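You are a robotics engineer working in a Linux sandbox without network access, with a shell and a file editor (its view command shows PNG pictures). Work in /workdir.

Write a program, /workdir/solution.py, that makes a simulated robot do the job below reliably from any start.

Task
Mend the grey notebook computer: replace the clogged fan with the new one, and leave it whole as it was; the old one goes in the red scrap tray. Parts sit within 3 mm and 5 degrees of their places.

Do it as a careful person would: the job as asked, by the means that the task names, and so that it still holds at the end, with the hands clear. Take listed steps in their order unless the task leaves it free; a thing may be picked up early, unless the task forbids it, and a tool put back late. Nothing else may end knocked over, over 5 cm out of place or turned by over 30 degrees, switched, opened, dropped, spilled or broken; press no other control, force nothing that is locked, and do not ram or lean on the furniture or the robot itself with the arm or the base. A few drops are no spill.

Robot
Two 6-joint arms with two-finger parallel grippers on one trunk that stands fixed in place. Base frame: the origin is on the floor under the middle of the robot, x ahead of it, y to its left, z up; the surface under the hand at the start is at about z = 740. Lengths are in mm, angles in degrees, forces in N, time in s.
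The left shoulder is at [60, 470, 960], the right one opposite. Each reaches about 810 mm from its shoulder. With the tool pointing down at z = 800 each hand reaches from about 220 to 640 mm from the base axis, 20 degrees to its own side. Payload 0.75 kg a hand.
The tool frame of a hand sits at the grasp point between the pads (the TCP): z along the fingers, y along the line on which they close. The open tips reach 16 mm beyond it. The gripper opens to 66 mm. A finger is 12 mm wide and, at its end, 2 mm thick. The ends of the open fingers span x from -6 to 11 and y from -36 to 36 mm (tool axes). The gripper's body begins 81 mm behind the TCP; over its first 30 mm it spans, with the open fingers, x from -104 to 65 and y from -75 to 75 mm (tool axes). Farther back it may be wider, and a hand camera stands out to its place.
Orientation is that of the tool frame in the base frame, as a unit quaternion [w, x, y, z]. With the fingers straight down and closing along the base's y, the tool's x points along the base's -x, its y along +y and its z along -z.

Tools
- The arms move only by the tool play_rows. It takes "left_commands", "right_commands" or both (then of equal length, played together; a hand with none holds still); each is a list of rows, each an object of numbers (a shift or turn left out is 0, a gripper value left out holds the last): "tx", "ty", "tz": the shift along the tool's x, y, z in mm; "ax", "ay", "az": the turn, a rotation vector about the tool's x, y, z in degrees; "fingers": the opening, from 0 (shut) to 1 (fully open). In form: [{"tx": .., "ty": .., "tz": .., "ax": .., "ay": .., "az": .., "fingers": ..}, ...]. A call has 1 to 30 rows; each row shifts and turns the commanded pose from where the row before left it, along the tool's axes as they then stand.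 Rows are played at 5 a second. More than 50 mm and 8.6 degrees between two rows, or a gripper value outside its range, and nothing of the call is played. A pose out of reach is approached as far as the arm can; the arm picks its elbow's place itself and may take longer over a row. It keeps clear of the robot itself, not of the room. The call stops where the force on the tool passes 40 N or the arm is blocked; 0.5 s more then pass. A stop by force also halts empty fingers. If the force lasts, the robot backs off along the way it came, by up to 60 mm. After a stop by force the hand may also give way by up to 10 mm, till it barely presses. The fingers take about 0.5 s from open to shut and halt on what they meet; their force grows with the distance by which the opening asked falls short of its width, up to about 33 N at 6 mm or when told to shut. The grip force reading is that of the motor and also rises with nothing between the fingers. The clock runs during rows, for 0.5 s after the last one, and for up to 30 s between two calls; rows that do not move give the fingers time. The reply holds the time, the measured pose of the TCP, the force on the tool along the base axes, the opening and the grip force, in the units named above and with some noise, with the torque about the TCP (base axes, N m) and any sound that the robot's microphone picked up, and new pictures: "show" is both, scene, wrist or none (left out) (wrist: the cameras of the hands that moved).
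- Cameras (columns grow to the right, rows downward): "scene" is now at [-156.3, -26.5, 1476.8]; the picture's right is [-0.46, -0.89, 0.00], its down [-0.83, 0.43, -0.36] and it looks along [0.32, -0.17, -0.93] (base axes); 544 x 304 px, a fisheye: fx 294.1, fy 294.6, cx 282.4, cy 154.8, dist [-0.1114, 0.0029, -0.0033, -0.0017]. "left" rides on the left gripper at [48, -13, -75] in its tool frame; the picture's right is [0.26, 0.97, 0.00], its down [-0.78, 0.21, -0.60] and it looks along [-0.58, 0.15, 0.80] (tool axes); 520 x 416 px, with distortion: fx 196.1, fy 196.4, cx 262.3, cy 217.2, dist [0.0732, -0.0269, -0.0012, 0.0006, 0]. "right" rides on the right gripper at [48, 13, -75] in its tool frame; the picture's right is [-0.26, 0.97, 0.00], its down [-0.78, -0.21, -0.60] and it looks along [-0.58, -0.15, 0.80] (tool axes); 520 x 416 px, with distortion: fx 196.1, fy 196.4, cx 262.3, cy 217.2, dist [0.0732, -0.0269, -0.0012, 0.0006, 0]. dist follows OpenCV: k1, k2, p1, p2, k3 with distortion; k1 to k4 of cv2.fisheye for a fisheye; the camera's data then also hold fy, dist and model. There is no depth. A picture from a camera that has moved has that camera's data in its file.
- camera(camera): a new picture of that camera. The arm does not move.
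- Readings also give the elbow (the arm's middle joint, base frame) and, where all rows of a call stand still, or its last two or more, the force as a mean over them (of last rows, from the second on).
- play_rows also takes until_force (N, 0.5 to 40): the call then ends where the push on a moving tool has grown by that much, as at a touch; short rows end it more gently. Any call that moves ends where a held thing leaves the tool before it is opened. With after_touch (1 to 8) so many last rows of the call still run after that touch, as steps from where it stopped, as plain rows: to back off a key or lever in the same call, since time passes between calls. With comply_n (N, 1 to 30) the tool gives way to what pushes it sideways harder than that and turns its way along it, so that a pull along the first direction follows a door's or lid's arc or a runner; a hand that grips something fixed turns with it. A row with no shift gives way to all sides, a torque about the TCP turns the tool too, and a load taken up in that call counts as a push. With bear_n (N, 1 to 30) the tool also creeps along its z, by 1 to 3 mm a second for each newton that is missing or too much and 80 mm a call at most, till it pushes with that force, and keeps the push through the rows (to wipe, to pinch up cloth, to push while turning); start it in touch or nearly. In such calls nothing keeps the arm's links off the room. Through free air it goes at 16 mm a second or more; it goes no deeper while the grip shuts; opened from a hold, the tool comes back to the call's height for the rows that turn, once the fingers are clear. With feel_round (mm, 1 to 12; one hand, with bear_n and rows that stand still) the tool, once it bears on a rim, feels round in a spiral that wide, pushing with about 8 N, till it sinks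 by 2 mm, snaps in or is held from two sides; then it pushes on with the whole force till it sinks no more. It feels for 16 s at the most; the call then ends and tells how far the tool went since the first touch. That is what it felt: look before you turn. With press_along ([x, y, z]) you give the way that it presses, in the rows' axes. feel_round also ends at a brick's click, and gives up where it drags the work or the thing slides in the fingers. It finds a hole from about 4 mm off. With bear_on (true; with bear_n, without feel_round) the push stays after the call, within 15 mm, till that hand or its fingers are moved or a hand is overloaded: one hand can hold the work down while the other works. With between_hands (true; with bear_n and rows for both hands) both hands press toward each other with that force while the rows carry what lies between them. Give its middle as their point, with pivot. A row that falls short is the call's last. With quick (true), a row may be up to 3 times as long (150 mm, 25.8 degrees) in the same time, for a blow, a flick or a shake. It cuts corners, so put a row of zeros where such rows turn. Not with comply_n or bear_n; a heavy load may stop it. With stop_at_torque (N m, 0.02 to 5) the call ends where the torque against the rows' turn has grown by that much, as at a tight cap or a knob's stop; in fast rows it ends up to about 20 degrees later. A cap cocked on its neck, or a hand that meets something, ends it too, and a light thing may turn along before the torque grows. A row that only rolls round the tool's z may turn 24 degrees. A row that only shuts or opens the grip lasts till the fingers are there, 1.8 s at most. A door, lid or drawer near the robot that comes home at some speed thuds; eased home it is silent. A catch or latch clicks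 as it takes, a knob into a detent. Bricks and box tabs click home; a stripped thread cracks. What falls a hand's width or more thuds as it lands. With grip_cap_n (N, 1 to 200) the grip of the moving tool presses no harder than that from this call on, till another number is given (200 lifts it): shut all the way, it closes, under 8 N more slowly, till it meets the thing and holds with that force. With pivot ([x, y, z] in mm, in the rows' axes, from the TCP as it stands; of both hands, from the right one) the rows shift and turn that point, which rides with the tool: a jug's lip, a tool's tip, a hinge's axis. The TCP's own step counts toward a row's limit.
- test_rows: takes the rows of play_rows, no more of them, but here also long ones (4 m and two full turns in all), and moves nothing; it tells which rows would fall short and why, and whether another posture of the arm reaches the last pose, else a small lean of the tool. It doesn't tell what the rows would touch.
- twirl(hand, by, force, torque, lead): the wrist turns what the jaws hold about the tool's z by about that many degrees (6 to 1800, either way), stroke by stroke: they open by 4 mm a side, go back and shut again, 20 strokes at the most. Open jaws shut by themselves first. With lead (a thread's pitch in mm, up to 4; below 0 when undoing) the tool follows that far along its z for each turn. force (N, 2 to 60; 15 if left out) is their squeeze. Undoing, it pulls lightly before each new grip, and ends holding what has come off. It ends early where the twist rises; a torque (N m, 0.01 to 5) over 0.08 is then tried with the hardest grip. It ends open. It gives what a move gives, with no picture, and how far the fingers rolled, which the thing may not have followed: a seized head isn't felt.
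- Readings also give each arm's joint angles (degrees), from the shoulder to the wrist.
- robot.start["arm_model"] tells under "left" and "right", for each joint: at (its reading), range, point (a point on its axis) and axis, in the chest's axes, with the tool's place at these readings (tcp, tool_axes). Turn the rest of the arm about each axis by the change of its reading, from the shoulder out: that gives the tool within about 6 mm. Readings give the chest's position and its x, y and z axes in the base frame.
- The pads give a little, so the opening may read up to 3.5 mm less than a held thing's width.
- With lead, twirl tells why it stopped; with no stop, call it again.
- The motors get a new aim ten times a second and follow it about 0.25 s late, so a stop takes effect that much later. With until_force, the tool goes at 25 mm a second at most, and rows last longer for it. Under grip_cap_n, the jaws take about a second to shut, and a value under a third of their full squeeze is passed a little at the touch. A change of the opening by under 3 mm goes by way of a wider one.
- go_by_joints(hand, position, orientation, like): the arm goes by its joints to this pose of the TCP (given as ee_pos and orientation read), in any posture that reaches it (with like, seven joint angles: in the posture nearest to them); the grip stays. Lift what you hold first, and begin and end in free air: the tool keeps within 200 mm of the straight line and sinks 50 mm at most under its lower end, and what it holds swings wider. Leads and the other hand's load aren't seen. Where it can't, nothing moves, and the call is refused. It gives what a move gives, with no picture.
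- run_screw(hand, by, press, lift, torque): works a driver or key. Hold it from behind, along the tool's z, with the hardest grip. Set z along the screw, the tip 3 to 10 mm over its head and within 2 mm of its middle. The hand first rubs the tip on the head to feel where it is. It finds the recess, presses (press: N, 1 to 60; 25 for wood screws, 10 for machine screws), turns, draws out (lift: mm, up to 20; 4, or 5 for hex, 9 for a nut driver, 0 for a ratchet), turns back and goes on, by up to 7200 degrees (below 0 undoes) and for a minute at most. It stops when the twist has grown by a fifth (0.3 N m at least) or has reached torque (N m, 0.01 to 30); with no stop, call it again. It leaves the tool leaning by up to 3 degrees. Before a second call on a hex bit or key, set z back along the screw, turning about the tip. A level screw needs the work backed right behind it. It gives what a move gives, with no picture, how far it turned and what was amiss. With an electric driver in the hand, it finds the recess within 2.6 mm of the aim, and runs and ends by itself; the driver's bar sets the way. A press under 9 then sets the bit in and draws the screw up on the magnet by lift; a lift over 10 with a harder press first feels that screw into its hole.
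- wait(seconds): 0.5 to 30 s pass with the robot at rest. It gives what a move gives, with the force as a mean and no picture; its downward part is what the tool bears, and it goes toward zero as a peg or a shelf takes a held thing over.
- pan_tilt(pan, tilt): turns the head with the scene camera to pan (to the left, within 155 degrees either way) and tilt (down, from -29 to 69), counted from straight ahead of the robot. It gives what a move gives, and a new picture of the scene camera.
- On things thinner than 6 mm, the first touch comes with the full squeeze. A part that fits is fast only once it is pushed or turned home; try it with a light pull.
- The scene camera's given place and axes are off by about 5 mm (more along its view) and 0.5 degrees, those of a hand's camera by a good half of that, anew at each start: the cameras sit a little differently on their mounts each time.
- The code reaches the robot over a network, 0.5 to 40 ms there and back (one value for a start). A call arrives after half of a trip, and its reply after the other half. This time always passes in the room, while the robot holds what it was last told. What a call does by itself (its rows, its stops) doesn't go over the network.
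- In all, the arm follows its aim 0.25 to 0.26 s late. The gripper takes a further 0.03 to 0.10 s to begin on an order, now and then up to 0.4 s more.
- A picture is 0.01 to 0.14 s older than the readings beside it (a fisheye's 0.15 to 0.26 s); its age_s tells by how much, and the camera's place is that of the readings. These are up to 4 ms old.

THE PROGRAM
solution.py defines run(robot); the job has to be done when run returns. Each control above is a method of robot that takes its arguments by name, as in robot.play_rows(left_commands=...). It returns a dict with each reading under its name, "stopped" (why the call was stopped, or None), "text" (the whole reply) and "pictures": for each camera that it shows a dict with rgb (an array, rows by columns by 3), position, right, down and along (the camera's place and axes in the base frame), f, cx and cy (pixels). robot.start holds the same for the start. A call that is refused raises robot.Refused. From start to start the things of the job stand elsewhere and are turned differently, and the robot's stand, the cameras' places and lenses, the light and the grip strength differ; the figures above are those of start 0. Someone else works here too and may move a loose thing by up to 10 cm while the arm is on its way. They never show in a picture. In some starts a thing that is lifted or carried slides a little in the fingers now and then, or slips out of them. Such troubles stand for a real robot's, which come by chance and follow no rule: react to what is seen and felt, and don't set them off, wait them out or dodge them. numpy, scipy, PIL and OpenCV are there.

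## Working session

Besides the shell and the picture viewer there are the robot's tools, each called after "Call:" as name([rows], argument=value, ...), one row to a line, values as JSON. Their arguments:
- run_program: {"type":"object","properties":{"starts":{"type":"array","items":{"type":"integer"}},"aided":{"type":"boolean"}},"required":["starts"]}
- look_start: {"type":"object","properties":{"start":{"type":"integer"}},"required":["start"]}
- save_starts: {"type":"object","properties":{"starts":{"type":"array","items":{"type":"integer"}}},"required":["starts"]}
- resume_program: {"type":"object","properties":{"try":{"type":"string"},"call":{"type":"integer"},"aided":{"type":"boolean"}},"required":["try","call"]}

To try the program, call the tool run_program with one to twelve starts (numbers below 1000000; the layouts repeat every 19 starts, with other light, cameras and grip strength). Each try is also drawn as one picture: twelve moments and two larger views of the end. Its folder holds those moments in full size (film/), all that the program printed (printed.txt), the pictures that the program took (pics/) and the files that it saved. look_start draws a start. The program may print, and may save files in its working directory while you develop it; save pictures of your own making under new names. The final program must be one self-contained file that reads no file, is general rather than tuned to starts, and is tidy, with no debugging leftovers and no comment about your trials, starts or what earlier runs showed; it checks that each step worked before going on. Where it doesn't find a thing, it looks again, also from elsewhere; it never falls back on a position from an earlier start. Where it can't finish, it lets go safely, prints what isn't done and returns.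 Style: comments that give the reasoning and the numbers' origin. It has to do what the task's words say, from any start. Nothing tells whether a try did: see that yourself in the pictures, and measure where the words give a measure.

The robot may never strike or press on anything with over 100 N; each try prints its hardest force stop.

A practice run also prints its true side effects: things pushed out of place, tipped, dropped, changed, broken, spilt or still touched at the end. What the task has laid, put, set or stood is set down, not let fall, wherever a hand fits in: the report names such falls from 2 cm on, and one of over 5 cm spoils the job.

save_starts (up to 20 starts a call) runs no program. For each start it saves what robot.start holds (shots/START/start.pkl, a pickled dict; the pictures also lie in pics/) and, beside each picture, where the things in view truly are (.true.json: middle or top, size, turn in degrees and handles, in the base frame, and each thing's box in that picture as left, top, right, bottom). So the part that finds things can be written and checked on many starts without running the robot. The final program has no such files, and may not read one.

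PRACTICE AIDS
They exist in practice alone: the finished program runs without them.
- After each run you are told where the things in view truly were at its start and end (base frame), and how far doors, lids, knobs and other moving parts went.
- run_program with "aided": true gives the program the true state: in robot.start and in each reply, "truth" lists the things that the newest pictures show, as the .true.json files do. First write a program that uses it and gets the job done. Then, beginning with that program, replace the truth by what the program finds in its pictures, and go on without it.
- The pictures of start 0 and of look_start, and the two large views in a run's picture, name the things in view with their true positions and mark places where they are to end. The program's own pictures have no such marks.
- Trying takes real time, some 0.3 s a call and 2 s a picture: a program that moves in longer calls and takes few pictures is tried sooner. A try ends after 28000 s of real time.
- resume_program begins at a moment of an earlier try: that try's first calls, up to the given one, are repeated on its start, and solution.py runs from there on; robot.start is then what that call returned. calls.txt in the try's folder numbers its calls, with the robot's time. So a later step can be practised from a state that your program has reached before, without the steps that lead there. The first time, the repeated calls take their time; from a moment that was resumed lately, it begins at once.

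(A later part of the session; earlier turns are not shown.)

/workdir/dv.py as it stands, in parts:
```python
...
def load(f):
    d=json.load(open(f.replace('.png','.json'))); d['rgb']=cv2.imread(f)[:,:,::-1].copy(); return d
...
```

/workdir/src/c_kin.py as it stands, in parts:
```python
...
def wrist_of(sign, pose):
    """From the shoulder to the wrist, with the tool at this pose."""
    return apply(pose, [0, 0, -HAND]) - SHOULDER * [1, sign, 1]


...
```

```bash
cd /workdir; cat t7.py; cat dv2.py; ls runs; head -c 9000 runs/012_start0/printed.txt
```

```text
from dv2 import *
import sys
D=pickle.load(open(f'runs/{sys.argv[1]}/data.pkl','rb')); a,b=map(int,sys.argv[2:4])
np.set_printoptions(precision=2,suppress=True,linewidth=250,formatter={'float':lambda x:'%6.2f'%x})
prev=None
for m in D['moves']:
    if a<=m['n']<=b:
        sg=1 if m['side']=='left' else -1; g=joints_for(sg,m['goal'])-m['off']; k=[0,1,2,4]
        if prev is not None: print(m['n'],'dcmd',(m['aim']-prev['aim'])[k],'dq',(m['q']-prev['q'])[k],'lag',(m['q']-m['aim'])[k],'err',(m['q']-g)[k],'up',m['up'][k],'dn',m['down'][k])
    prev=m
import pickle,glob,json,time
for f in sorted(glob.glob('/workdir/src/[abc]_*.py')): exec(open(f).read())
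np.set_printoptions(precision=2,suppress=True,linewidth=200)
def T(p,R):
    M=np.eye(4); M[:3,:3]=R; M[:3,3]=p; return M
def save(f,im): cv2.imwrite(f,im[:,:,::-1])
def tile(ims,cols,f):
    ims=list(ims)
    while len(ims)%cols: ims.append(np.zeros_like(ims[0]))
    save(f,np.vstack([np.hstack(ims[i:i+cols]) for i in range(0,len(ims),cols)]))
def draw(view,items,s=1.,free=None,txt='',crop=None,gamma=.75):
    im=(255*(view.lens['rgb']/255.)**gamma).astype(np.uint8)
    if free is not None: im[free==0]=im[free==0]*[1,.7,.7]+[0,0,0]
    im=cv2.resize(im,None,fx=s,fy=s,interpolation=cv2.INTER_CUBIC)
    for it in items:
        shape,pose=it[:2]; fr=it[2] if len(it)>2 else (view.free if free is None else free)
        pts,at,n,se,pl=shape.seen(view,pose,fr)
        if len(pts)==0: continue
        off,found=find_edges(view,at,n,se,pl,2)
        for a,o,f in zip(at,off,found):
            cv2.circle(im,tuple(np.round(((a+.5)*s-.5)*16).astype(int)),16 if s>1.5 else 10,(0,255,0) if f and abs(o)<1.2 else (255,0,0),-1,cv2.LINE_AA,4)
    if crop is not None:
        (x,y),h=crop; x=int(np.clip(x*s-h,0,im.shape[1]-2*h)); y=int(np.clip(y*s-h,0,im.shape[0]-2*h)); im=im[y:y+2*h,x:x+2*h].copy()
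    cv2.putText(im,txt,(3,14),0,.45,(255,255,0),1,cv2.LINE_AA)
    return im
def pics(run): return pickle.load(open(f'/workdir/runs/{run}/data.pkl','rb'))['pics']
CAL=['009_start%d'%s for s in (1,2,4,7,12,15,17)]
def tru(P,name):
    for x in P['truth']:
        if x['name']==name and 'centre' in x: return x
002_start1
003_start0
004_start0
004_start1
005_start0
006_start0
007_start0
008_start0
009_start1
009_start12
009_start15
009_start17
009_start2
009_start4
009_start6
009_start7
010_start6
011_start6
012_start0
   0     0s mount left share 1.00 n 62 [ 1.4 -0.9  1.   0.   0.  -0.1]
   1     2s mount right share 1.00 n 62 [-2.1 -2.2  1.5 -0.2 -0.1  0.2]
   5    13s  look#0 right [298.8  15.7 888.1] share 0.84 n 464 sure [-0.19  3.3  -6.65  1.77  2.25  4.98]
   7    17s  look#1 right [297.9  37.6 885.2] share 1.00 n 134 sure [-0.2   3.89 -7.83  1.55  2.7   5.05]
  11    25s  look#2 left [318.2 306.7 885.2] share 0.99 n 294 sure [-3.21  0.04  0.17 -0.33  0.11 -5.08]
  13    30s  look#3 left [315.1 132.5 887.3] share 0.93 n 395 sure [-2.16 -1.29  2.27 -0.04 -0.68 -4.43]
  13    30s survey [341.3 177.3 778.    0.    0.    0.3] [-0.3  0.1  0.1 -0.2  0.1 -1.7] [-0.4 -0.2 -0.2  1.7 -0.8  4. ]
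  18    41s  look#4 left [376.2 100.2 864.1] share 1.00 n 181 sure [-0.43  0.05  0.07 -0.02  0.14 -1.97]
  18    41s   see service hatch True share 1.00 n 164 [est-true [-0.  -0.5 -0.2] yaw -0.0 tilt 0.7/0 true(nb) [ 35. -75.   4.]]
  20    41s TAKE left service hatch at [376.5 102.  775.3   0.    0.7   0.2] grip yaw 90 lean 10
  22    47s  look#5 left [374.6 112.1 843.1] share 0.99 n 241 sure [-0.5  -0.14  0.44  0.03 -0.17 -1.94]
  22    47s   see service hatch True share 1.00 n 142 [est-true [ 0.1  0.1 -0.8] yaw 0.1 tilt 0.4/0 true(nb) [ 35. -75.   4.]]
  24    50s  look#6 left [376.5 111.7 815.1] share 0.98 n 205 sure [-0.48 -0.14  0.43 -0.01 -0.19 -1.96]
  24    50s   see service hatch True share 0.98 n 129 [est-true [ 0.   0.5 -1. ] yaw 0.1 tilt 0.3/0 true(nb) [ 35. -75.   4.]]
  34    60s   lower left False end [-0.3  0.8 -0.6] rot [ 0.3 -0.   0.2] | dx,dy,z,F: (0.4 1.3 11.6 1) (0.5 -0.1 11.1 2) (0.8 -0.6 9.5 2) (-0.2 -1.0 8.6 1) (1.1 -1.5 7.5 2) (1.1 -0.3 5.0 1) (0.9 0.2 3.5 2) (-0.2 -0.5 2.8 2) (-0.3 0.8 -0.6 3)
  35    62s   fingers left 0 -> 11.0
   HEARD 36 pop
  36    64s LAY left service hatch [310.  485.  740.    0.    0.    0.3]
  39    68s  look#7 left [312.9 493.  821.3] share 0.00 n 0 UNSURE [-0.48 -0.14  0.43 -0.01 -0.19 -1.96]
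  39    68s   held service hatch share 0.97 n 95 [ 2.5  0.1 -0.8  0.1 -0.5  0.2] [est-true [-2.8 -1.1 -0. ] yaw -0.1 tilt 1.3/1 true(nb) [-24. 308.  31.]]
  49    79s   lower left True end [0.7 0.8 0.2] rot [ 0.1 -0.2 -0.1] | dx,dy,z,F: (0.4 0.6 11.1 2) (1.0 0.1 9.9 4) (0.0 1.0 7.8 4) (1.7 0.5 6.5 3) (1.1 0.5 4.8 3) (0.3 0.7 3.3 2) (0.6 1.3 1.9 5) (0.7 0.9 0.7 7) (0.7 0.8 0.2 10)
  50    82s   fingers left 34 -> 33.9
  56    93s  look#8 left [367.8 103.9 855.2] share 1.00 n 261 sure [-0.62 -0.02  0.18  0.23  0.01 -2.09]
  56    93s   see fan clamp True share 1.00 n 62 [est-true [0.7 0.1 0.2] yaw 0.4 tilt 0.7/0 true(nb) [ 27. -75.  -9.]]
  58    93s TAKE left fan clamp at [369.4 102.6 764.2   0.4  -0.6   0.7] grip yaw 90 lean 0
  61    98s  look#9 left [367.3 108.8 824.6] share 0.96 n 248 sure [-0.5  -0.18  0.5  -0.08 -0.16 -1.8 ]
  61    98s   see fan clamp True share 0.98 n 62 [est-true [-0.   0.6 -0.6] yaw -0.2 tilt 1.8/0 true(nb) [ 27. -75.  -9.]]
  63    99s  look#10 left [368.3 109.1 801.2] share 0.96 n 203 sure [-0.48 -0.23  0.57 -0.13 -0.24 -1.84]
  63    99s   see fan clamp True share 0.98 n 62 [est-true [-0.2  0.6 -0.8] yaw -0.3 tilt 2.0/0 true(nb) [ 27. -75.  -9.]]
  72   109s   lower left False end [-0.2 -0.6 -0.2] rot [-0.2  0.1  0.1] | dx,dy,z,F: (-0.4 0.1 8.8 2) (-0.3 0.0 8.8 -0) (0.7 -0.9 8.9 -1) (0.2 -1.2 5.5 2) (0.6 -1.7 5.2 3) (0.6 -1.9 2.7 2) (-0.1 -1.1 0.7 1) (-0.2 -0.6 -0.2 2)
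  73   110s   fingers left 0 -> 8.6
   HEARD 74 pop
  74   112s LAY left fan clamp [430.  435.  740.    0.    0.    0.3]
  77   117s  look#11 left [431.  438.6 815.5] share 0.00 n 0 UNSURE [-0.48 -0.23  0.57 -0.13 -0.24 -1.84]
  77   117s   held fan clamp share 1.00 n 37 [-0.4  0.2 -0.6 -0.5 -1.4  0.6] [est-true [-2.3  0.2 -2.1] yaw -0.8 tilt 1.4/0 true(nb) [ 93. 257.  27.]]
  87   128s   lower left True end [ 2.2 -0.9 -1.5] rot [-0.4 -0.3  0.2] | dx,dy,z,F: (3.3 0.1 8.8 2) (4.3 0.5 8.6 -2) (3.1 0.5 4.5 3) (1.8 0.5 4.3 -3) (2.1 0.5 1.6 2) (1.7 -0.8 1.6 -4) (2.3 -0.6 -0.2 8) (2.1 -0.7 -0.5 7) (2.2 -0.9 -1.5 12)
  88   131s   fingers left 32 -> 32.0
  92   139s seek new fan share 0.90 n 132 [est-true [ 0.8 -0.6  0.4] yaw -0.4 tilt 0.9/0 true(nb) [ -19. -242.  -33.]]
  93   151s seek scrap tray share 0.83 n 66 [est-true [ 4.  -4.  -1.1] yaw 1.0 tilt 2.7/0 true(nb) [  70. -425.  -24.]]
  96   185s  look#12 right [ 415.8 -251.8  827.6] share 0.00 n 0 UNSURE [-0.4  -0.18 -0.24  1.66 -0.78  4.05]
  96   185s   see scrap tray True share 0.79 n 52 [est-true [ 6.3 -9.2 -5.6] yaw -0.2 tilt 1.2/0 true(nb) [  70. -425.  -24.]]
 100   193s  look#13 left [384.8 104.2 847.1] share 1.00 n 256 sure [-0.66 -0.11  0.3   0.25 -0.1  -2.15]
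 100   193s   see clogged fan True share 0.83 n 109 [est-true [0.2 0.2 2.2] yaw 0.2 tilt 0.4/0 true(nb) [ 43. -75. -20.]]
 107   198s TAKE left clogged fan at [384.8 102.7 754.7   0.4  -0.1   0.4] grip yaw 0 lean 0
 110   206s  look#14 left [388.3 101.  816.2] share 1.00 n 164 sure [-0.66 -0.05  0.18  0.27  0.05 -2.26]
 110   206s   see clogged fan True share 0.83 n 109 [est-true [0.2 0.2 1.6] yaw 0.3 tilt 1.2/0 true(nb) [ 43. -75. -20.]]
 112   208s  look#15 left [389.  102.8 791.4] share 0.97 n 96 sure [-0.75  0.14 -0.13  0.55  0.36 -2.52]
 112   208s   see clogged fan True share 0.84 n 109 [est-true [0.1 0.1 1.3] yaw 0.4 tilt 2.5/0 true(nb) [ 43. -75. -20.]]
 121   218s   lower left False end [ 1.5 -1.7  0.2] rot [-0.3 -0.1  0.1] | dx,dy,z,F: (-1.9 2.5 6.5 1) (3.0 -2.7 10.2 -1) (-1.2 0.7 5.2 2) (2.3 -1.9 7.8 -2) (1.2 0.3 2.9 2) (1.6 0.0 2.6 -1) (-0.0 2.5 0.1 2) (1.5 -1.7 0.2 2)
 122   220s   fingers left 0 -> 53.0
 123   222s LAY left clogged fan [281.8  52.  778.    0.    0.    0.3]
 126   226s  look#16 left [286.2  53.6 813.1] share 0.95 n 172 sure [-0.51 -0.08  0.31  0.01 -0.03 -2.03]
 126   226s   held clogged fan share 0.95 n 94 [ 1.5  0.1  0.1 -0.1  1.2  0.8] [est-true [-0.  -0.1  0.7] yaw 0.3 tilt 1.1/1 true(nb) [ -61. -123.   21.]]
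 132   233s   lower left True end [-0.3  0.3  1. ] rot [-0.2 -0.2  0.1] | dx,dy,z,F: (0.4 -1.0 7.2 1) (-0.0 0.1 5.0 1) (0.2 0.2 4.8 0) (0.4 -1.2 3.2 2) (-0.3 0.3 1.0 10)
 133   235s   fingers left 66 -> 65.9
 136   238s  look#17 left [280.2  54.2 870.3] share 0.99 n 295 sure [-0.54 -0.35  0.64  0.07 -0.25 -2.12]
 136   238s   see clogged fan True share 0.98 n 109 [est-true [0.3 0.2 1. ] yaw 0.0 tilt 0.3/0 true(nb) [ -60. -125.    5.]]
   test: right hand would fall short: row 5, 6 (row 5: the arm would meet the other arm; short by 95.0 mm and 0.0 degre
   test: right hand would fall short: row 5, 6 (row 5: the arm would meet the other arm; short by 110.0 mm and 14.0 deg
   test: right hand would fall short: row 5, 6 (row 5: the arm would meet the other arm; short by 118.0 mm and 3.0 degr
   test: right hand would fall short: row 5, 6 (row 5: the arm would meet the other arm; short by 71.0 mm and 10.0 degr
   test: right hand would fall short: row 5, 6 (row 5: the arm would meet the other arm; short by 150.0 mm and 39.0 deg
   test: right hand would fall short: row 5, 6 (row 5: the arm would meet the other arm; short by 89.0 mm and 12.0 degr
   test: right hand would fall short: row 5, 6 (row 5: the arm would meet the other arm; short by 70.0 mm and 10.0 degr
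   test: right hand would fall short: row 5, 6 (row 5: the arm would meet the other arm; short by 167.0 mm and 43.0 deg
   test: right hand would fall short: row 5, 6 (row 5: the arm would meet the other arm; short by 78.0 mm and 2.0 degre
   test: right hand would fall short: row 5, 6 (row 5: the arm would meet the other arm; short by 93.0 mm and 12.0 degr
 153   244s TAKE left clogged fan at [282.2  52.2 778.5   0.1  -0.3   0.3] grip yaw 0 lean 0
 156   253s  look#18 left [286.   51.4 840.9] share 0.96 n 251 sure [-0.61 -0.31  0.61  0.18 -0.29 -2.3 ]
 156   253s   see clogged fan True share 0.98 n 109 [est-true [0.3 0.1 1.2] yaw -0.0 tilt 0.3/0 true(nb) [ -60. -125.    5.]]
 158   255s  look#19 left [286.7  51.7 816.9] share 0.86 n 207 sure [-0.6  -0.28  0.51  0.14 -0.17 -2.25]
 158   255s   see clogged fan True share 0.96 n 109 [est-true [0.4 0.2 1.4] yaw 0.0 tilt 0.7/0 true(nb) [ -60. -125.    5.]]
 167   265s   lower left False end [-0.4 -0.1 -0.4] rot [-0.1  0.   0.1] | dx,dy,z,F: (1.9 -3.2 12.6 2) (-0.8 0.4 7.3 2) (1.5 -0.7 8.6 1) (-2.0 3.6 5.4 2) (2.3 -2.9 6.9 2) (-0.5 0.1 2.1 2) (1.0 -1.5 3.1 1) (-0.4 -0.1 -0.4 2)
 168   267s   fingers left 0 -> 52.7
 169   269s LAY left clogged fan [281.8  52.  778.    0.    0.    0.3]
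 172   272s  look#20 left [286.   50.4 815.4] share 0.92 n 169 sure [-0.5  -0.1   0.41 -0.06 -0.17 -2.06]
 172   272s   held clogged fan share 0.96 n 96 [-0.2  0.1 -0.9 -0.   0.8  0.1] [est-true [-0.5  0.4  0.7] yaw -0.1 tilt 0.5/0 true(nb) [ -59. -127.   25.]]
 178   278s   lower left True end [ 0.8 -1.5  0.1] rot [-0.3 -0.  -0.1] | dx,dy,z,F: (0.7 0.7 4.5 1) (2.6 -2.6 4.4 2) (0.2 0.1 0.5 4) (0.2 -1.3 1.5 1) (0.8 -1.5 0.1 13)
 179   280s   fingers left 66 -> 66.3
 182   283s  look#21 left [282.3  51.5 867.3] share 0.99 n 286 sure [-0.56 -0.3   0.61  0.13 -0.27 -2.1 ]
 182   283s   see clog
```

```bash
cd /workdir; python t7.py 012_start0 20 75 2>&1 | cut -c1-220
```

```text
21 dcmd [ -3.89  -5.03  10.78 -13.26] dq [ -3.77  -3.11  10.53 -12.80] lag [  0.21   2.65  -0.21   0.54] err [  0.01   0.73   0.14   0.26] up [ -0.07   0.44  -0.29  -0.26] dn [  0.21   2.22   0.40   0.38]
23 dcmd [  0.60   5.00   1.42  -5.20] dq [  0.11   2.49   1.92  -5.61] lag [ -0.28   0.15   0.28   0.13] err [ -0.21  -0.29   0.58  -0.25] up [ -0.16   0.32  -0.06  -0.26] dn [  0.21   2.22   0.40   0.28]
25 dcmd [ -0.03   0.56   0.43  -1.27] dq [  0.17   0.67   0.31  -1.13] lag [ -0.08   0.26   0.17   0.26] err [  0.08  -0.06   0.23  -0.02] up [ -0.12   0.30   0.03  -0.26] dn [  0.21   2.22   0.40   0.27]
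26 dcmd [ -0.36   0.25  -0.41  -0.27] dq [ -0.19   0.25  -0.03  -0.32] lag [  0.10   0.27   0.55   0.21] err [ -0.11  -0.03   0.15  -0.06] up [ -0.12   0.30   0.03  -0.26] dn [  0.21   2.22   0.40   0.27]
27 dcmd [  0.33   0.17   0.04  -0.21] dq [  0.08   0.10  -0.03  -0.31] lag [ -0.15   0.20   0.48   0.11] err [ -0.03  -0.10   0.08  -0.17] up [ -0.12   0.30   0.03  -0.26] dn [  0.21   2.22   0.40   0.27]
28 dcmd [  0.03   0.17   0.04  -0.20] dq [  0.02   0.21  -0.01  -0.32] lag [ -0.16   0.24   0.43  -0.01] err [ -0.01  -0.06   0.03  -0.28] up [ -0.12   0.30   0.03  -0.26] dn [  0.21   2.22   0.40   0.27]
29 dcmd [  0.01   0.17   0.01   0.32] dq [ -0.04   0.12   0.02   0.03] lag [ -0.21   0.19   0.45  -0.30] err [ -0.04  -0.11   0.01  -0.04] up [ -0.12   0.30   0.03  -0.26] dn [  0.21   2.22   0.40   0.27]
30 dcmd [ -0.04   0.17   0.02  -0.73] dq [  0.14   0.14  -0.02  -0.52] lag [ -0.02   0.16   0.40  -0.09] err [  0.10  -0.14  -0.04  -0.36] up [ -0.12   0.30   0.03  -0.26] dn [  0.21   2.22   0.40   0.27]
31 dcmd [ -0.33   0.17   0.45   0.33] dq [ -0.26   0.33  -0.03   0.12] lag [  0.05   0.32  -0.08  -0.30] err [ -0.16   0.02  -0.11  -0.05] up [ -0.12   0.30   0.03  -0.26] dn [  0.21   2.22   0.40   0.27]
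32 dcmd [  0.33   0.17   0.03  -0.73] dq [  0.12   0.09   0.15  -0.29] lag [ -0.17   0.24   0.04   0.14] err [ -0.04  -0.06   0.01  -0.13] up [ -0.12   0.30   0.03  -0.26] dn [  0.21   2.22   0.40   0.27]
33 dcmd [  0.00   0.17   0.02  -0.20] dq [  0.17   0.03   0.11  -0.16] lag [  0.00   0.09   0.13   0.18] err [  0.13  -0.20   0.09  -0.09] up [ -0.12   0.30   0.03  -0.26] dn [  0.21   2.22   0.40   0.27]
34 dcmd [ -0.33   0.17  -0.33  -0.20] dq [ -0.07   0.41  -0.01  -0.05] lag [  0.27   0.33   0.45   0.33] err [  0.06   0.03   0.05   0.06] up [ -0.12   0.30   0.03  -0.26] dn [  0.21   2.22   0.40   0.27]
36 dcmd [  0.08  -2.72  -0.05   1.47] dq [ -0.17  -0.24  -0.21   0.73] lag [  0.02   2.81   0.29  -0.41] err [ -0.11   0.59  -0.01  -0.15] up [ -0.12   0.30   0.03  -0.26] dn [  0.21   2.22   0.40   0.27]
37 dcmd [  0.00  -1.81  -0.23   1.95] dq [ -0.02  -1.66  -0.09   2.08] lag [ -0.00   2.96   0.44  -0.27] err [ -0.02   0.74   0.03  -0.02] up [ -0.12   0.30   0.03  -0.26] dn [  0.21   2.51   0.40   0.27]
38 dcmd [-58.64 -27.94  46.86  -8.78] dq [-58.50 -29.25  46.26  -8.66] lag [  0.14   1.65  -0.17  -0.15] err [ -0.07  -0.86  -0.20   0.11] up [ -0.12   0.30  -0.05  -0.26] dn [  0.18   2.17   0.40   0.27]
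40 dcmd [ -0.85  12.72   0.98 -10.94] dq [ -0.78  10.76   1.08 -10.49] lag [  0.21  -0.30  -0.06   0.30] err [  0.03  -0.60  -0.01   0.03] up [ -0.12   0.06  -0.05  -0.26] dn [  0.19   2.17   0.40   0.28]
41 dcmd [ -0.03  -0.09   0.01   0.85] dq [ -0.15   0.20  -0.11   0.50] lag [  0.08  -0.01  -0.18  -0.05] err [ -0.13  -0.07  -0.12   0.21] up [ -0.12   0.06  -0.05  -0.26] dn [  0.19   2.17   0.40   0.28]
42 dcmd [  0.33   0.33  -0.00  -0.86] dq [  0.04   0.24   0.08  -0.48] lag [ -0.22  -0.11  -0.10   0.33] err [ -0.09  -0.17  -0.05   0.05] up [ -0.12   0.06  -0.05  -0.26] dn [  0.19   2.17   0.40   0.28]
43 dcmd [  0.00   0.33   0.00  -0.31] dq [  0.03   0.39   0.07  -0.41] lag [ -0.18  -0.06  -0.04   0.23] err [ -0.06  -0.11   0.01  -0.06] up [ -0.12   0.06  -0.05  -0.26] dn [  0.19   2.17   0.40   0.28]
44 dcmd [ -0.00   0.33  -0.01  -0.31] dq [  0.13   0.33  -0.09  -0.53] lag [ -0.05  -0.06  -0.11   0.02] err [  0.08  -0.12  -0.07  -0.27] up [ -0.12   0.06  -0.05  -0.26] dn [  0.19   2.17   0.40   0.28]
45 dcmd [ -0.32   0.33   0.01  -0.31] dq [ -0.03   0.33   0.15  -0.46] lag [  0.24  -0.06   0.02  -0.13] err [  0.04  -0.12   0.07  -0.42] up [ -0.12   0.06  -0.05  -0.26] dn [  0.19   2.17   0.40   0.28]
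46 dcmd [ -0.00   0.33  -0.46   0.24] dq [ -0.34   0.43  -0.09   0.17] lag [ -0.10   0.03   0.38  -0.20] err [ -0.30  -0.03  -0.02   0.06] up [ -0.12   0.06  -0.05  -0.26] dn [  0.19   2.17   0.40   0.28]
47 dcmd [  0.32   0.34   0.02  -0.85] dq [  0.12   0.27  -0.02  -0.45] lag [ -0.30  -0.03   0.35   0.20] err [ -0.18  -0.09  -0.04  -0.08] up [ -0.12   0.06  -0.05  -0.26] dn [  0.19   2.17   0.40   0.28]
48 dcmd [  0.00   0.34   0.43  -0.31] dq [  0.10   0.28  -0.03  -0.22] lag [ -0.21  -0.09  -0.11   0.29] err [ -0.08  -0.15  -0.06   0.00] up [ -0.12   0.06  -0.05  -0.26] dn [  0.19   2.17   0.40   0.28]
49 dcmd [ -0.00   0.34  -0.01  -0.30] dq [  0.02   0.11   0.00  -0.11] lag [ -0.18  -0.32  -0.10   0.49] err [ -0.06  -0.38  -0.05   0.20] up [ -0.12   0.06  -0.05  -0.26] dn [  0.19   2.17   0.40   0.28]
51 dcmd [ -0.09  -7.12  -0.63   5.31] dq [  0.06  -5.01  -0.12   4.70] lag [ -0.03   1.79   0.41  -0.13] err [  0.09  -0.38   0.01   0.13] up [ -0.12   0.06  -0.05  -0.21] dn [  0.19   2.02   0.40   0.28]
52 dcmd [  0.09 -19.46  -6.09  24.57] dq [ -0.25 -19.88  -5.61  24.62] lag [ -0.38   1.37   0.89  -0.08] err [ -0.25  -0.64   0.49   0.13] up [ -0.12   0.06  -0.05  -0.16] dn [  0.19   1.76   0.60   0.28]
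53 dcmd [ 13.60  -4.25 -15.60  16.99] dq [ 13.89  -4.13 -15.54  16.81] lag [ -0.09   1.50   0.96  -0.25] err [  0.04  -0.26   0.36  -0.10] up [ -0.11   0.06  -0.05  -0.19] dn [  0.19   1.66   0.74   0.28]
55 dcmd [ 49.97  46.25 -35.82  -8.83] dq [ 50.08  44.37 -35.47  -8.85] lag [  0.02  -0.38   1.30  -0.27] err [  0.13  -0.44   0.56  -0.07] up [ -0.06  -0.12  -0.05  -0.19] dn [  0.19   1.66   0.97   0.28]
59 dcmd [ -0.05   0.04   2.19  -1.63] dq [  0.01   0.74   1.30  -1.55] lag [  0.08   0.33   0.42  -0.18] err [  0.06   0.71   0.47  -0.46] up [ -0.06  -0.12   0.14  -0.19] dn [  0.19   1.66   0.97   0.10]
60 dcmd [ -0.18   1.87   1.01  -3.14] dq [ -0.13   1.64   0.98  -2.87] lag [  0.13   0.11   0.39   0.09] err [ -0.06   0.22   0.26  -0.01] up [ -0.06  -0.03   0.24  -0.19] dn [  0.17   1.66   0.97   0.10]
62 dcmd [  0.63   2.81   0.27  -2.80] dq [  0.26   2.61   0.42  -2.80] lag [ -0.24  -0.09   0.55   0.09] err [ -0.18  -0.06   0.31  -0.01] up [ -0.13  -0.05   0.36  -0.19] dn [  0.17   1.66   0.97   0.09]
64 dcmd [ -1.02   0.50   0.41  -1.31] dq [ -0.67   0.77   0.07  -1.08] lag [  0.11   0.18   0.21   0.31] err [ -0.06   0.23  -0.15   0.22] up [ -0.13   0.04   0.36  -0.19] dn [  0.14   1.66   0.97   0.18]
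65 dcmd [  0.30   0.29   0.08  -0.54] dq [ -0.02   0.44   0.04  -0.49] lag [ -0.21   0.33   0.18   0.37] err [ -0.08   0.29  -0.18   0.19] up [ -0.13   0.04   0.36  -0.19] dn [  0.14   1.66   0.97   0.18]
66 dcmd [  0.00  -1.45   0.03  -0.20] dq [  0.05   0.03  -0.06   0.04] lag [ -0.16   1.81   0.09   0.60] err [ -0.03   0.16  -0.27   0.42] up [ -0.13   0.04   0.36  -0.19] dn [  0.14   1.66   0.97   0.18]
67 dcmd [  0.00   0.01   0.03  -0.19] dq [  0.05  -0.11   0.19  -0.64] lag [ -0.11   1.70   0.25   0.16] err [  0.02  -0.12  -0.11  -0.02] up [ -0.13   0.04   0.36  -0.19] dn [  0.14   1.66   0.97   0.18]
68 dcmd [ -0.02   1.94   0.03  -0.19] dq [ -0.03   0.42  -0.00  -0.32] lag [ -0.13   0.18   0.22   0.03] err [ -0.02   0.14  -0.14  -0.15] up [ -0.13   0.04   0.36  -0.19] dn [  0.14   1.66   0.97   0.18]
69 dcmd [  0.02   0.03   0.03  -0.19] dq [  0.01   0.07  -0.07  -0.12] lag [ -0.14   0.22   0.13   0.10] err [ -0.01   0.04  -0.24  -0.08] up [ -0.13   0.04   0.36  -0.19] dn [  0.14   1.66   0.97   0.18]
70 dcmd [  0.01   0.31   0.02  -0.19] dq [  0.02   0.24   0.12  -0.47] lag [ -0.13   0.15   0.22  -0.18] err [  0.01   0.11  -0.14  -0.36] up [ -0.13   0.04   0.36  -0.19] dn [  0.14   1.66   0.97   0.18]
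71 dcmd [ -0.01   0.17   0.02   0.18] dq [  0.05   0.13   0.22  -0.22] lag [ -0.07   0.11   0.42  -0.58] err [  0.06   0.07   0.06  -0.39] up [ -0.13   0.04   0.36  -0.19] dn [  0.14   1.66   0.97   0.18]
72 dcmd [ -0.27   0.17  -0.58  -0.19] dq [ -0.09   0.15  -0.08   0.15] lag [  0.11   0.09   0.92  -0.24] err [ -0.03   0.05  -0.04  -0.05] up [ -0.13   0.04   0.36  -0.19] dn [  0.14   1.66   0.97   0.18]
74 dcmd [  0.07  -2.73  -0.05   1.29] dq [ -0.01   0.05  -0.66   1.20] lag [  0.03   2.87   0.32  -0.33] err [ -0.04   1.21  -0.53  -0.13] up [ -0.13   0.04   0.36  -0.19] dn [  0.14   1.66   0.97   0.18]
75 dcmd [  0.02  -2.48  -0.80   3.16] dq [ -0.04  -2.41  -0.26   2.91] lag [ -0.03   2.94   0.86  -0.58] err [ -0.06   1.28  -0.11  -0.39] up [ -0.13   0.04   0.36  -0.35] dn [  0.14   2.17   0.92   0.18]
```

```bash
cd /workdir; python - <<'E'
import json,glob
for s in range(19):
    f=glob.glob(f'shots/{s}/pics/*scene.true.json') or glob.glob(f'shots/{s}/*scene.true.json')
    d=json.load(open(f[0]))
    L=d if isinstance(d,list) else d.get('things',d)
    print(s,[(t['name'][:14],[round(x) for x in t.get('centre',t.get('top',[0]))],[round(x) for x in t.get('size',[])],t.get('yaw')) for t in L if not any(k in t['name'] for k in ('hatch','clamp','clogged'))])
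E
tail -c 2500 runs/012_start0/printed.txt; ls runs/012_start0
```

```text
0 [('new fan', [321, -67, 745], [78, 54, 11], 34.0), ('red scrap tray', [410, -250, 744], [132, 112], -90.0), ('grey notebook ', [340, 175, 764], [350, 244, 48], -90.0), ('red scrap tray', [410, -250, 754], [140, 120, 28], -90.0), ('leaflet', [657, 106, 873], [420, 193, 265], -75.0)]
1 [('new fan', [305, -166, 745], [78, 54, 11], 157.0), ('red scrap tray', [410, -300, 744], [132, 112], -90.0), ('grey notebook ', [340, 125, 764], [350, 244, 48], -90.0), ('red scrap tray', [410, -300, 754], [140, 120, 28], -90.0), ('leaflet', [647, -54, 873], [420, 193, 265], -75.0)]
2 [('new fan', [322, 45, 745], [78, 54, 11], -168.0), ('red scrap tray', [410, -150, 744], [132, 112], -90.0), ('grey notebook ', [340, 275, 764], [350, 244, 48], -90.0), ('red scrap tray', [410, -150, 754], [140, 120, 28], -90.0), ('leaflet', [653, 164, 873], [420, 193, 265], -79.0)]
3 [('new fan', [274, -18, 745], [78, 54, 11], 155.0), ('red scrap tray', [410, -200, 744], [132, 112], -90.0), ('red scrap tray', [410, -200, 754], [140, 120, 28], -90.0), ('grey notebook ', [340, 225, 764], [350, 244, 48], -90.0), ('leaflet', [686, 244, 873], [420, 193, 265], -98.0)]
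4 [('new fan', [370, -79, 745], [78, 54, 11], 122.0), ('red scrap tray', [410, -250, 744], [132, 112], -90.0), ('grey notebook ', [340, 175, 764], [350, 244, 48], -90.0), ('red scrap tray', [410, -250, 754], [140, 120, 28], -90.0), ('leaflet', [682, 209, 873], [420, 193, 265], -95.0)]
5 [('new fan', [238, -133, 745], [78, 54, 11], -148.0), ('red scrap tray', [410, -250, 744], [132, 112], -90.0), ('grey notebook ', [340, 175, 764], [350, 244, 48], -90.0), ('red scrap tray', [410, -250, 754], [140, 120, 28], -90.0), ('leaflet', [677, 58, 873], [420, 193, 265], -86.0)]
6 [('new fan', [257, -189, 745], [78, 54, 11], 36.0), ('red scrap tray', [410, -350, 744], [132, 112], -90.0), ('grey notebook ', [340, 75, 764], [350, 244, 48], -90.0), ('leaflet', [613, 46, 873], [420, 193, 265], -80.0), ('red scrap tray', [410, -350, 754], [140, 120, 28], -90.0)]
7 [('new fan', [375, -108, 745], [78, 54, 11], 153.0), ('red scrap tray', [410, -250, 744], [132, 112], -90.0), ('red scrap tray', [410, -250, 754], [140, 120, 28], -90.0), ('grey notebook ', [340, 175, 764], [350, 244, 48], -90.0), ('leaflet', [648, 157, 873], [420, 193, 265], -98.0)]
8 [('new fan', [456, -211, 745], [78, 54, 11], -45.0), ('red scrap tray', [410, -350, 744], [132, 112], -90.0), ('grey notebook ', [340, 75, 764], [350, 244, 48], -90.0), ('red scrap tray', [410, -350, 754], [140, 120, 28], -90.0), ('leaflet', [611, 110, 873], [420, 193, 265], -86.0)]
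9 [('new fan', [440, -62, 745], [78, 54, 11], 12.0), ('red scrap tray', [410, -200, 744], [132, 112], -90.0), ('red scrap tray', [410, -200, 754], [140, 120, 28], -90.0), ('grey notebook ', [340, 225, 764], [350, 244, 48], -90.0), ('leaflet', [662, 131, 873], [420, 193, 265], -100.0)]
10 [('new fan', [445, -37, 745], [78, 54, 11], -28.0), ('red scrap tray', [410, -200, 744], [132, 112], -90.0), ('grey notebook ', [340, 225, 764], [350, 244, 48], -90.0), ('red scrap tray', [410, -200, 754], [140, 120, 28], -90.0), ('leaflet', [654, 108, 873], [420, 193, 265], -85.0)]
11 [('new fan', [480, -38, 745], [78, 54, 11], -162.0), ('red scrap tray', [460, -200, 744], [132, 112], -90.0), ('grey notebook ', [390, 225, 764], [350, 244, 48], -90.0), ('red scrap tray', [460, -200, 754], [140, 120, 28], -90.0), ('leaflet', [717, 188, 873], [420, 193, 265], -94.0)]
12 [('new fan', [336, -156, 745], [78, 54, 11], -77.0), ('red scrap tray', [460, -300, 744], [132, 112], -90.0), ('grey notebook ', [390, 125, 764], [350, 244, 48], -90.0), ('red scrap tray', [460, -300, 754], [140, 120, 28], -90.0)]
13 [('new fan', [468, -79, 745], [78, 54, 11], -5.0), ('red scrap tray', [410, -250, 744], [132, 112], -90.0), ('grey notebook ', [340, 175, 764], [350, 244, 48], -90.0), ('red scrap tray', [410, -250, 754], [140, 120, 28], -90.0), ('leaflet', [679, 121, 873], [420, 193, 265], -103.0)]
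14 [('new fan', [303, -74, 745], [78, 54, 11], 14.0), ('red scrap tray', [410, -250, 744], [132, 112], -90.0), ('red scrap tray', [410, -250, 754], [140, 120, 28], -90.0), ('grey notebook ', [340, 175, 764], [350, 244, 48], -90.0), ('leaflet', [660, 26, 873], [420, 193, 265], -109.0)]
15 [('new fan', [514, -136, 745], [78, 54, 11], 58.0), ('red scrap tray', [510, -300, 744], [132, 112], -90.0), ('grey notebook ', [440, 125, 764], [350, 244, 48], -90.0), ('leaflet', [721, 166, 873], [420, 193, 265], -87.0), ('red scrap tray', [510, -300, 754], [140, 120, 28], -90.0)]
16 [('new fan', [532, -18, 745], [78, 54, 11], 78.0), ('red scrap tray', [460, -200, 744], [132, 112], -90.0), ('grey notebook ', [390, 225, 764], [350, 244, 48], -90.0), ('red scrap tray', [460, -200, 754], [140, 120, 28], -90.0)]
17 [('new fan', [472, -83, 745], [78, 54, 11], 147.0), ('red scrap tray', [460, -250, 744], [132, 112], -90.0), ('grey notebook ', [390, 175, 764], [350, 244, 48], -90.0), ('red scrap tray', [460, -250, 754], [140, 120, 28], -90.0), ('leaflet', [722, 177, 873], [420, 193, 265], -103.0)]
18 [('new fan', [517, -105, 745], [78, 54, 11], -93.0), ('red scrap tray', [510, -250, 744], [132, 112], -90.0), ('red scrap tray', [510, -250, 754], [140, 120, 28], -90.0), ('grey notebook ', [440, 175, 764], [350, 244, 48], -90.0)]
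m; short by 109.0 mm and 14.0 deg
   test: right hand would fall short: row 5, 6 (row 5: the arm would meet the other arm; short by 119.0 mm and 3.0 degr
   test: right hand would fall short: row 5, 6 (row 5: the arm would meet the other arm; short by 71.0 mm and 10.0 degr
   test: right hand would fall short: row 5, 6 (row 5: the arm would meet the other arm; short by 150.0 mm and 39.0 deg
   test: right hand would fall short: row 5, 6 (row 5: the arm would meet the other arm; short by 91.0 mm and 12.0 degr
   test: right hand would fall short: row 5, 6 (row 5: the arm would meet the other arm; short by 70.0 mm and 10.0 degr
   test: right hand would fall short: row 5, 6 (row 5: the arm would meet the other arm; short by 168.0 mm and 43.0 deg
   test: right hand would fall short: row 5, 6 (row 5: the arm would meet the other arm; short by 78.0 mm and 2.0 degre
   test: right hand would fall short: row 5, 6 (row 5: the arm would meet the other arm; short by 93.0 mm and 12.0 degr
 344   435s TAKE left clogged fan at [281.9  51.8 778.4   0.5  -0.1   0.2] grip yaw 0 lean 0
 347   446s  look#34 left [286.3  47.  843.8] share 0.97 n 250 sure [-0.57 -0.33  0.6   0.15 -0.2  -2.19]
 347   446s   see clogged fan True share 0.96 n 109 [est-true [0.1 0.7 1.1] yaw 0.1 tilt 0.5/0 true(nb) [ -60. -126.    5.]]
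 349   448s  look#35 left [286.9  51.  816.5] share 0.86 n 209 sure [-0.59 -0.22  0.5   0.14 -0.2  -2.21]
 349   448s   see clogged fan True share 0.95 n 109 [est-true [0.1 0.7 1.2] yaw -0.1 tilt 0.5/0 true(nb) [ -60. -126.    5.]]
 359   458s   lower left False end [-0.5  0.8  0.5] rot [0.5 0.2 0.1] | dx,dy,z,F: (0.2 0.1 11.6 -1) (0.3 -0.2 11.6 -1) (1.0 -0.3 9.8 1) (0.2 0.3 7.1 2) (-0.2 0.7 5.8 2) (-0.5 0.8 4.7 2) (-0.3 0.6 3.9 2) (-0.6 1.0 2.2 2) (-0.5 0.8 0.5 2)
 360   460s   fingers left 0 -> 52.7
 361   462s LAY left clogged fan [281.8  52.  778.    0.    0.    0.3]
 364   464s  look#36 left [286.5  51.3 815.2] share 0.91 n 172 sure [-0.47 -0.14  0.4  -0.08 -0.14 -2.02]
 364   464s   held clogged fan share 0.97 n 96 [ 0.1  0.1 -0.3  0.3  0.9  0.1] [est-true [-0.3  0.4  1. ] yaw -0.1 tilt 0.8/0 true(nb) [ -59. -126.   23.]]
 374   476s   lower left True end [ 0.9 -1.   1.2] rot [-0.2 -0.1 -0.2] | dx,dy,z,F: (1.7 -1.5 10.3 2) (1.0 -0.7 6.9 2) (1.3 -0.4 5.8 -2) (1.2 -0.3 5.9 -3) (1.5 -0.5 2.3 1) (0.6 -0.7 2.1 -3) (0.9 -0.9 1.2 4) (0.9 -1.0 1.2 7) (0.9 -1.0 1.2 9)
 375   477s   fingers left 66 -> 66.3
Not done: the clogged fan could not be moved
real 982 cpu 105
calls.txt
data.pkl
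film
film.png
pics
printed.txt
solution.py
```

View /workdir/start0/pics/000_scene.png

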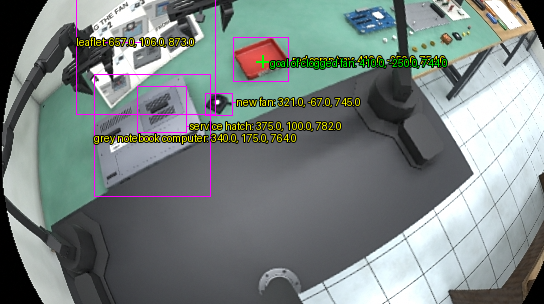

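```bash
cd /workdir; cat > t9.py <<'E'
from dv2 import *
import sys
rows=[]
for run in sys.argv[1:]:
    D=pickle.load(open(f'runs/{run}/data.pkl','rb')); prev={}
    for m in D['moves']:
        p=prev.get(m['side']); prev[m['side']]=m
        if p is None or abs(m['f'])>6: continue
        sg=1 if m['side']=='left' else -1
        r=np.hypot(*wrist_of(sg,m['pose'])[:2])
        rows.append(np.r_[sg,r,m['q']-p['q'],m['aim']-p['aim'],m['q']-m['aim']])
R=np.array(rows)
for sg in (1,-1):
  for j in range(6):
    for d in (1,-1):
        for lo,hi in ((.12,1),(1,6),(6,200)):
            k=(R[:,0]==sg)&(R[:,2+j]*d>lo)&(R[:,2+j]*d<=hi)&(R[:,8+j]*d>0)
            if k.sum()>1:
                L=R[k,14+j]; s=''
                if j in(1,2) and k.sum()>4 and R[k,1].std()>30: s='vs r: %.2f at 250, %.2f at 500'%tuple(np.polyval(np.polyfit(R[k,1],L,1),[250,500]))
                print(sg,'q%d'%(j+1),'up' if d>0 else 'dn',(lo,hi),'n',k.sum(),np.percentile(L,[10,50,90]),s)
E
python t9.py 012_start0
```

```text
1 q1 up (0.12, 1) n 16 [-0.29 -0.21 -0.13] 
1 q1 up (6, 200) n 12 [-0.3  -0.17  0.01] 
1 q1 dn (0.12, 1) n 16 [-0.02  0.1   0.2 ] 
1 q1 dn (1, 6) n 2 [-0.07  0.06  0.18] 
1 q1 dn (6, 200) n 9 [-0.11  0.17  0.41] 
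1 q2 up (0.12, 1) n 84 [0.1  0.28 0.45] vs r: -0.03 at 250, 0.34 at 500
1 q2 up (1, 6) n 12 [0.02 0.2  0.47] 
1 q2 up (6, 200) n 12 [-0.3   0.14  0.32] vs r: -0.27 at 250, 0.18 at 500
1 q2 dn (0.12, 1) n 2 [2.68 2.74 2.79] 
1 q2 dn (1, 6) n 29 [2.42 2.62 2.94] vs r: 1.49 at 250, 2.81 at 500
1 q2 dn (6, 200) n 12 [-0.06  0.95  1.82] vs r: 0.79 at 250, 1.69 at 500
1 q3 up (0.12, 1) n 57 [-0.19  0.21  0.55] vs r: -0.29 at 250, 0.27 at 500
1 q3 up (1, 6) n 12 [-0.17  0.32  0.5 ] vs r: -0.02 at 250, 0.26 at 500
1 q3 up (6, 200) n 11 [-0.17  0.73  1.1 ] vs r: 0.72 at 250, 0.04 at 500
1 q3 dn (0.12, 1) n 41 [0.48 0.86 1.21] 
1 q3 dn (1, 6) n 16 [0.64 1.12 1.43] vs r: 0.84 at 250, 1.11 at 500
1 q3 dn (6, 200) n 11 [0.73 1.04 1.3 ] vs r: 0.91 at 250, 1.06 at 500
1 q4 up (0.12, 1) n 43 [-0.25 -0.13  0.1 ] 
1 q4 up (1, 6) n 7 [-0.75 -0.2  -0.1 ] 
1 q4 dn (0.12, 1) n 62 [-0.03  0.09  0.29] 
1 q4 dn (1, 6) n 2 [0.05 0.17 0.29] 
1 q4 dn (6, 200) n 2 [-0.03  0.07  0.18] 
1 q5 up (0.12, 1) n 19 [-0.64 -0.48 -0.14] 
1 q5 up (1, 6) n 27 [-0.82 -0.68 -0.28] 
1 q5 up (6, 200) n 12 [-0.73 -0.54 -0.19] 
1 q5 dn (0.12, 1) n 71 [-0.45 -0.11  0.23] 
1 q5 dn (1, 6) n 29 [-0.42 -0.01  0.51] 
1 q5 dn (6, 200) n 14 [-0.78 -0.35  0.34] 
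1 q6 up (0.12, 1) n 34 [-0.44 -0.22 -0.01] 
1 q6 up (6, 200) n 14 [-0.44 -0.3   0.03] 
1 q6 dn (0.12, 1) n 30 [-0.3  -0.07  0.26] 
1 q6 dn (1, 6) n 7 [-0.36 -0.17  0.18] 
1 q6 dn (6, 200) n 12 [-0.12  0.14  0.48] 
-1 q1 dn (6, 200) n 2 [0.27 0.29 0.31] 
-1 q2 up (1, 6) n 2 [0.39 0.39 0.4 ] 
-1 q2 dn (6, 200) n 3 [1.39 1.89 2.21] 
-1 q3 up (1, 6) n 2 [-0.48 -0.37 -0.26] 
-1 q3 up (6, 200) n 2 [0.02 0.35 0.69] 
-1 q3 dn (6, 200) n 2 [0.7  0.74 0.79] 
-1 q4 up (0.12, 1) n 2 [0.02 0.03 0.03] 
-1 q4 dn (0.12, 1) n 2 [-0.23 -0.13 -0.03] 
-1 q5 up (6, 200) n 2 [-0.57 -0.49 -0.4 ] 
-1 q5 dn (6, 200) n 2 [-0.46 -0.33 -0.21] 
-1 q6 up (6, 200) n 2 [-0.2  -0.18 -0.15] 
-1 q6 dn (6, 200) n 2 [0.15 0.26 0.38] 
```

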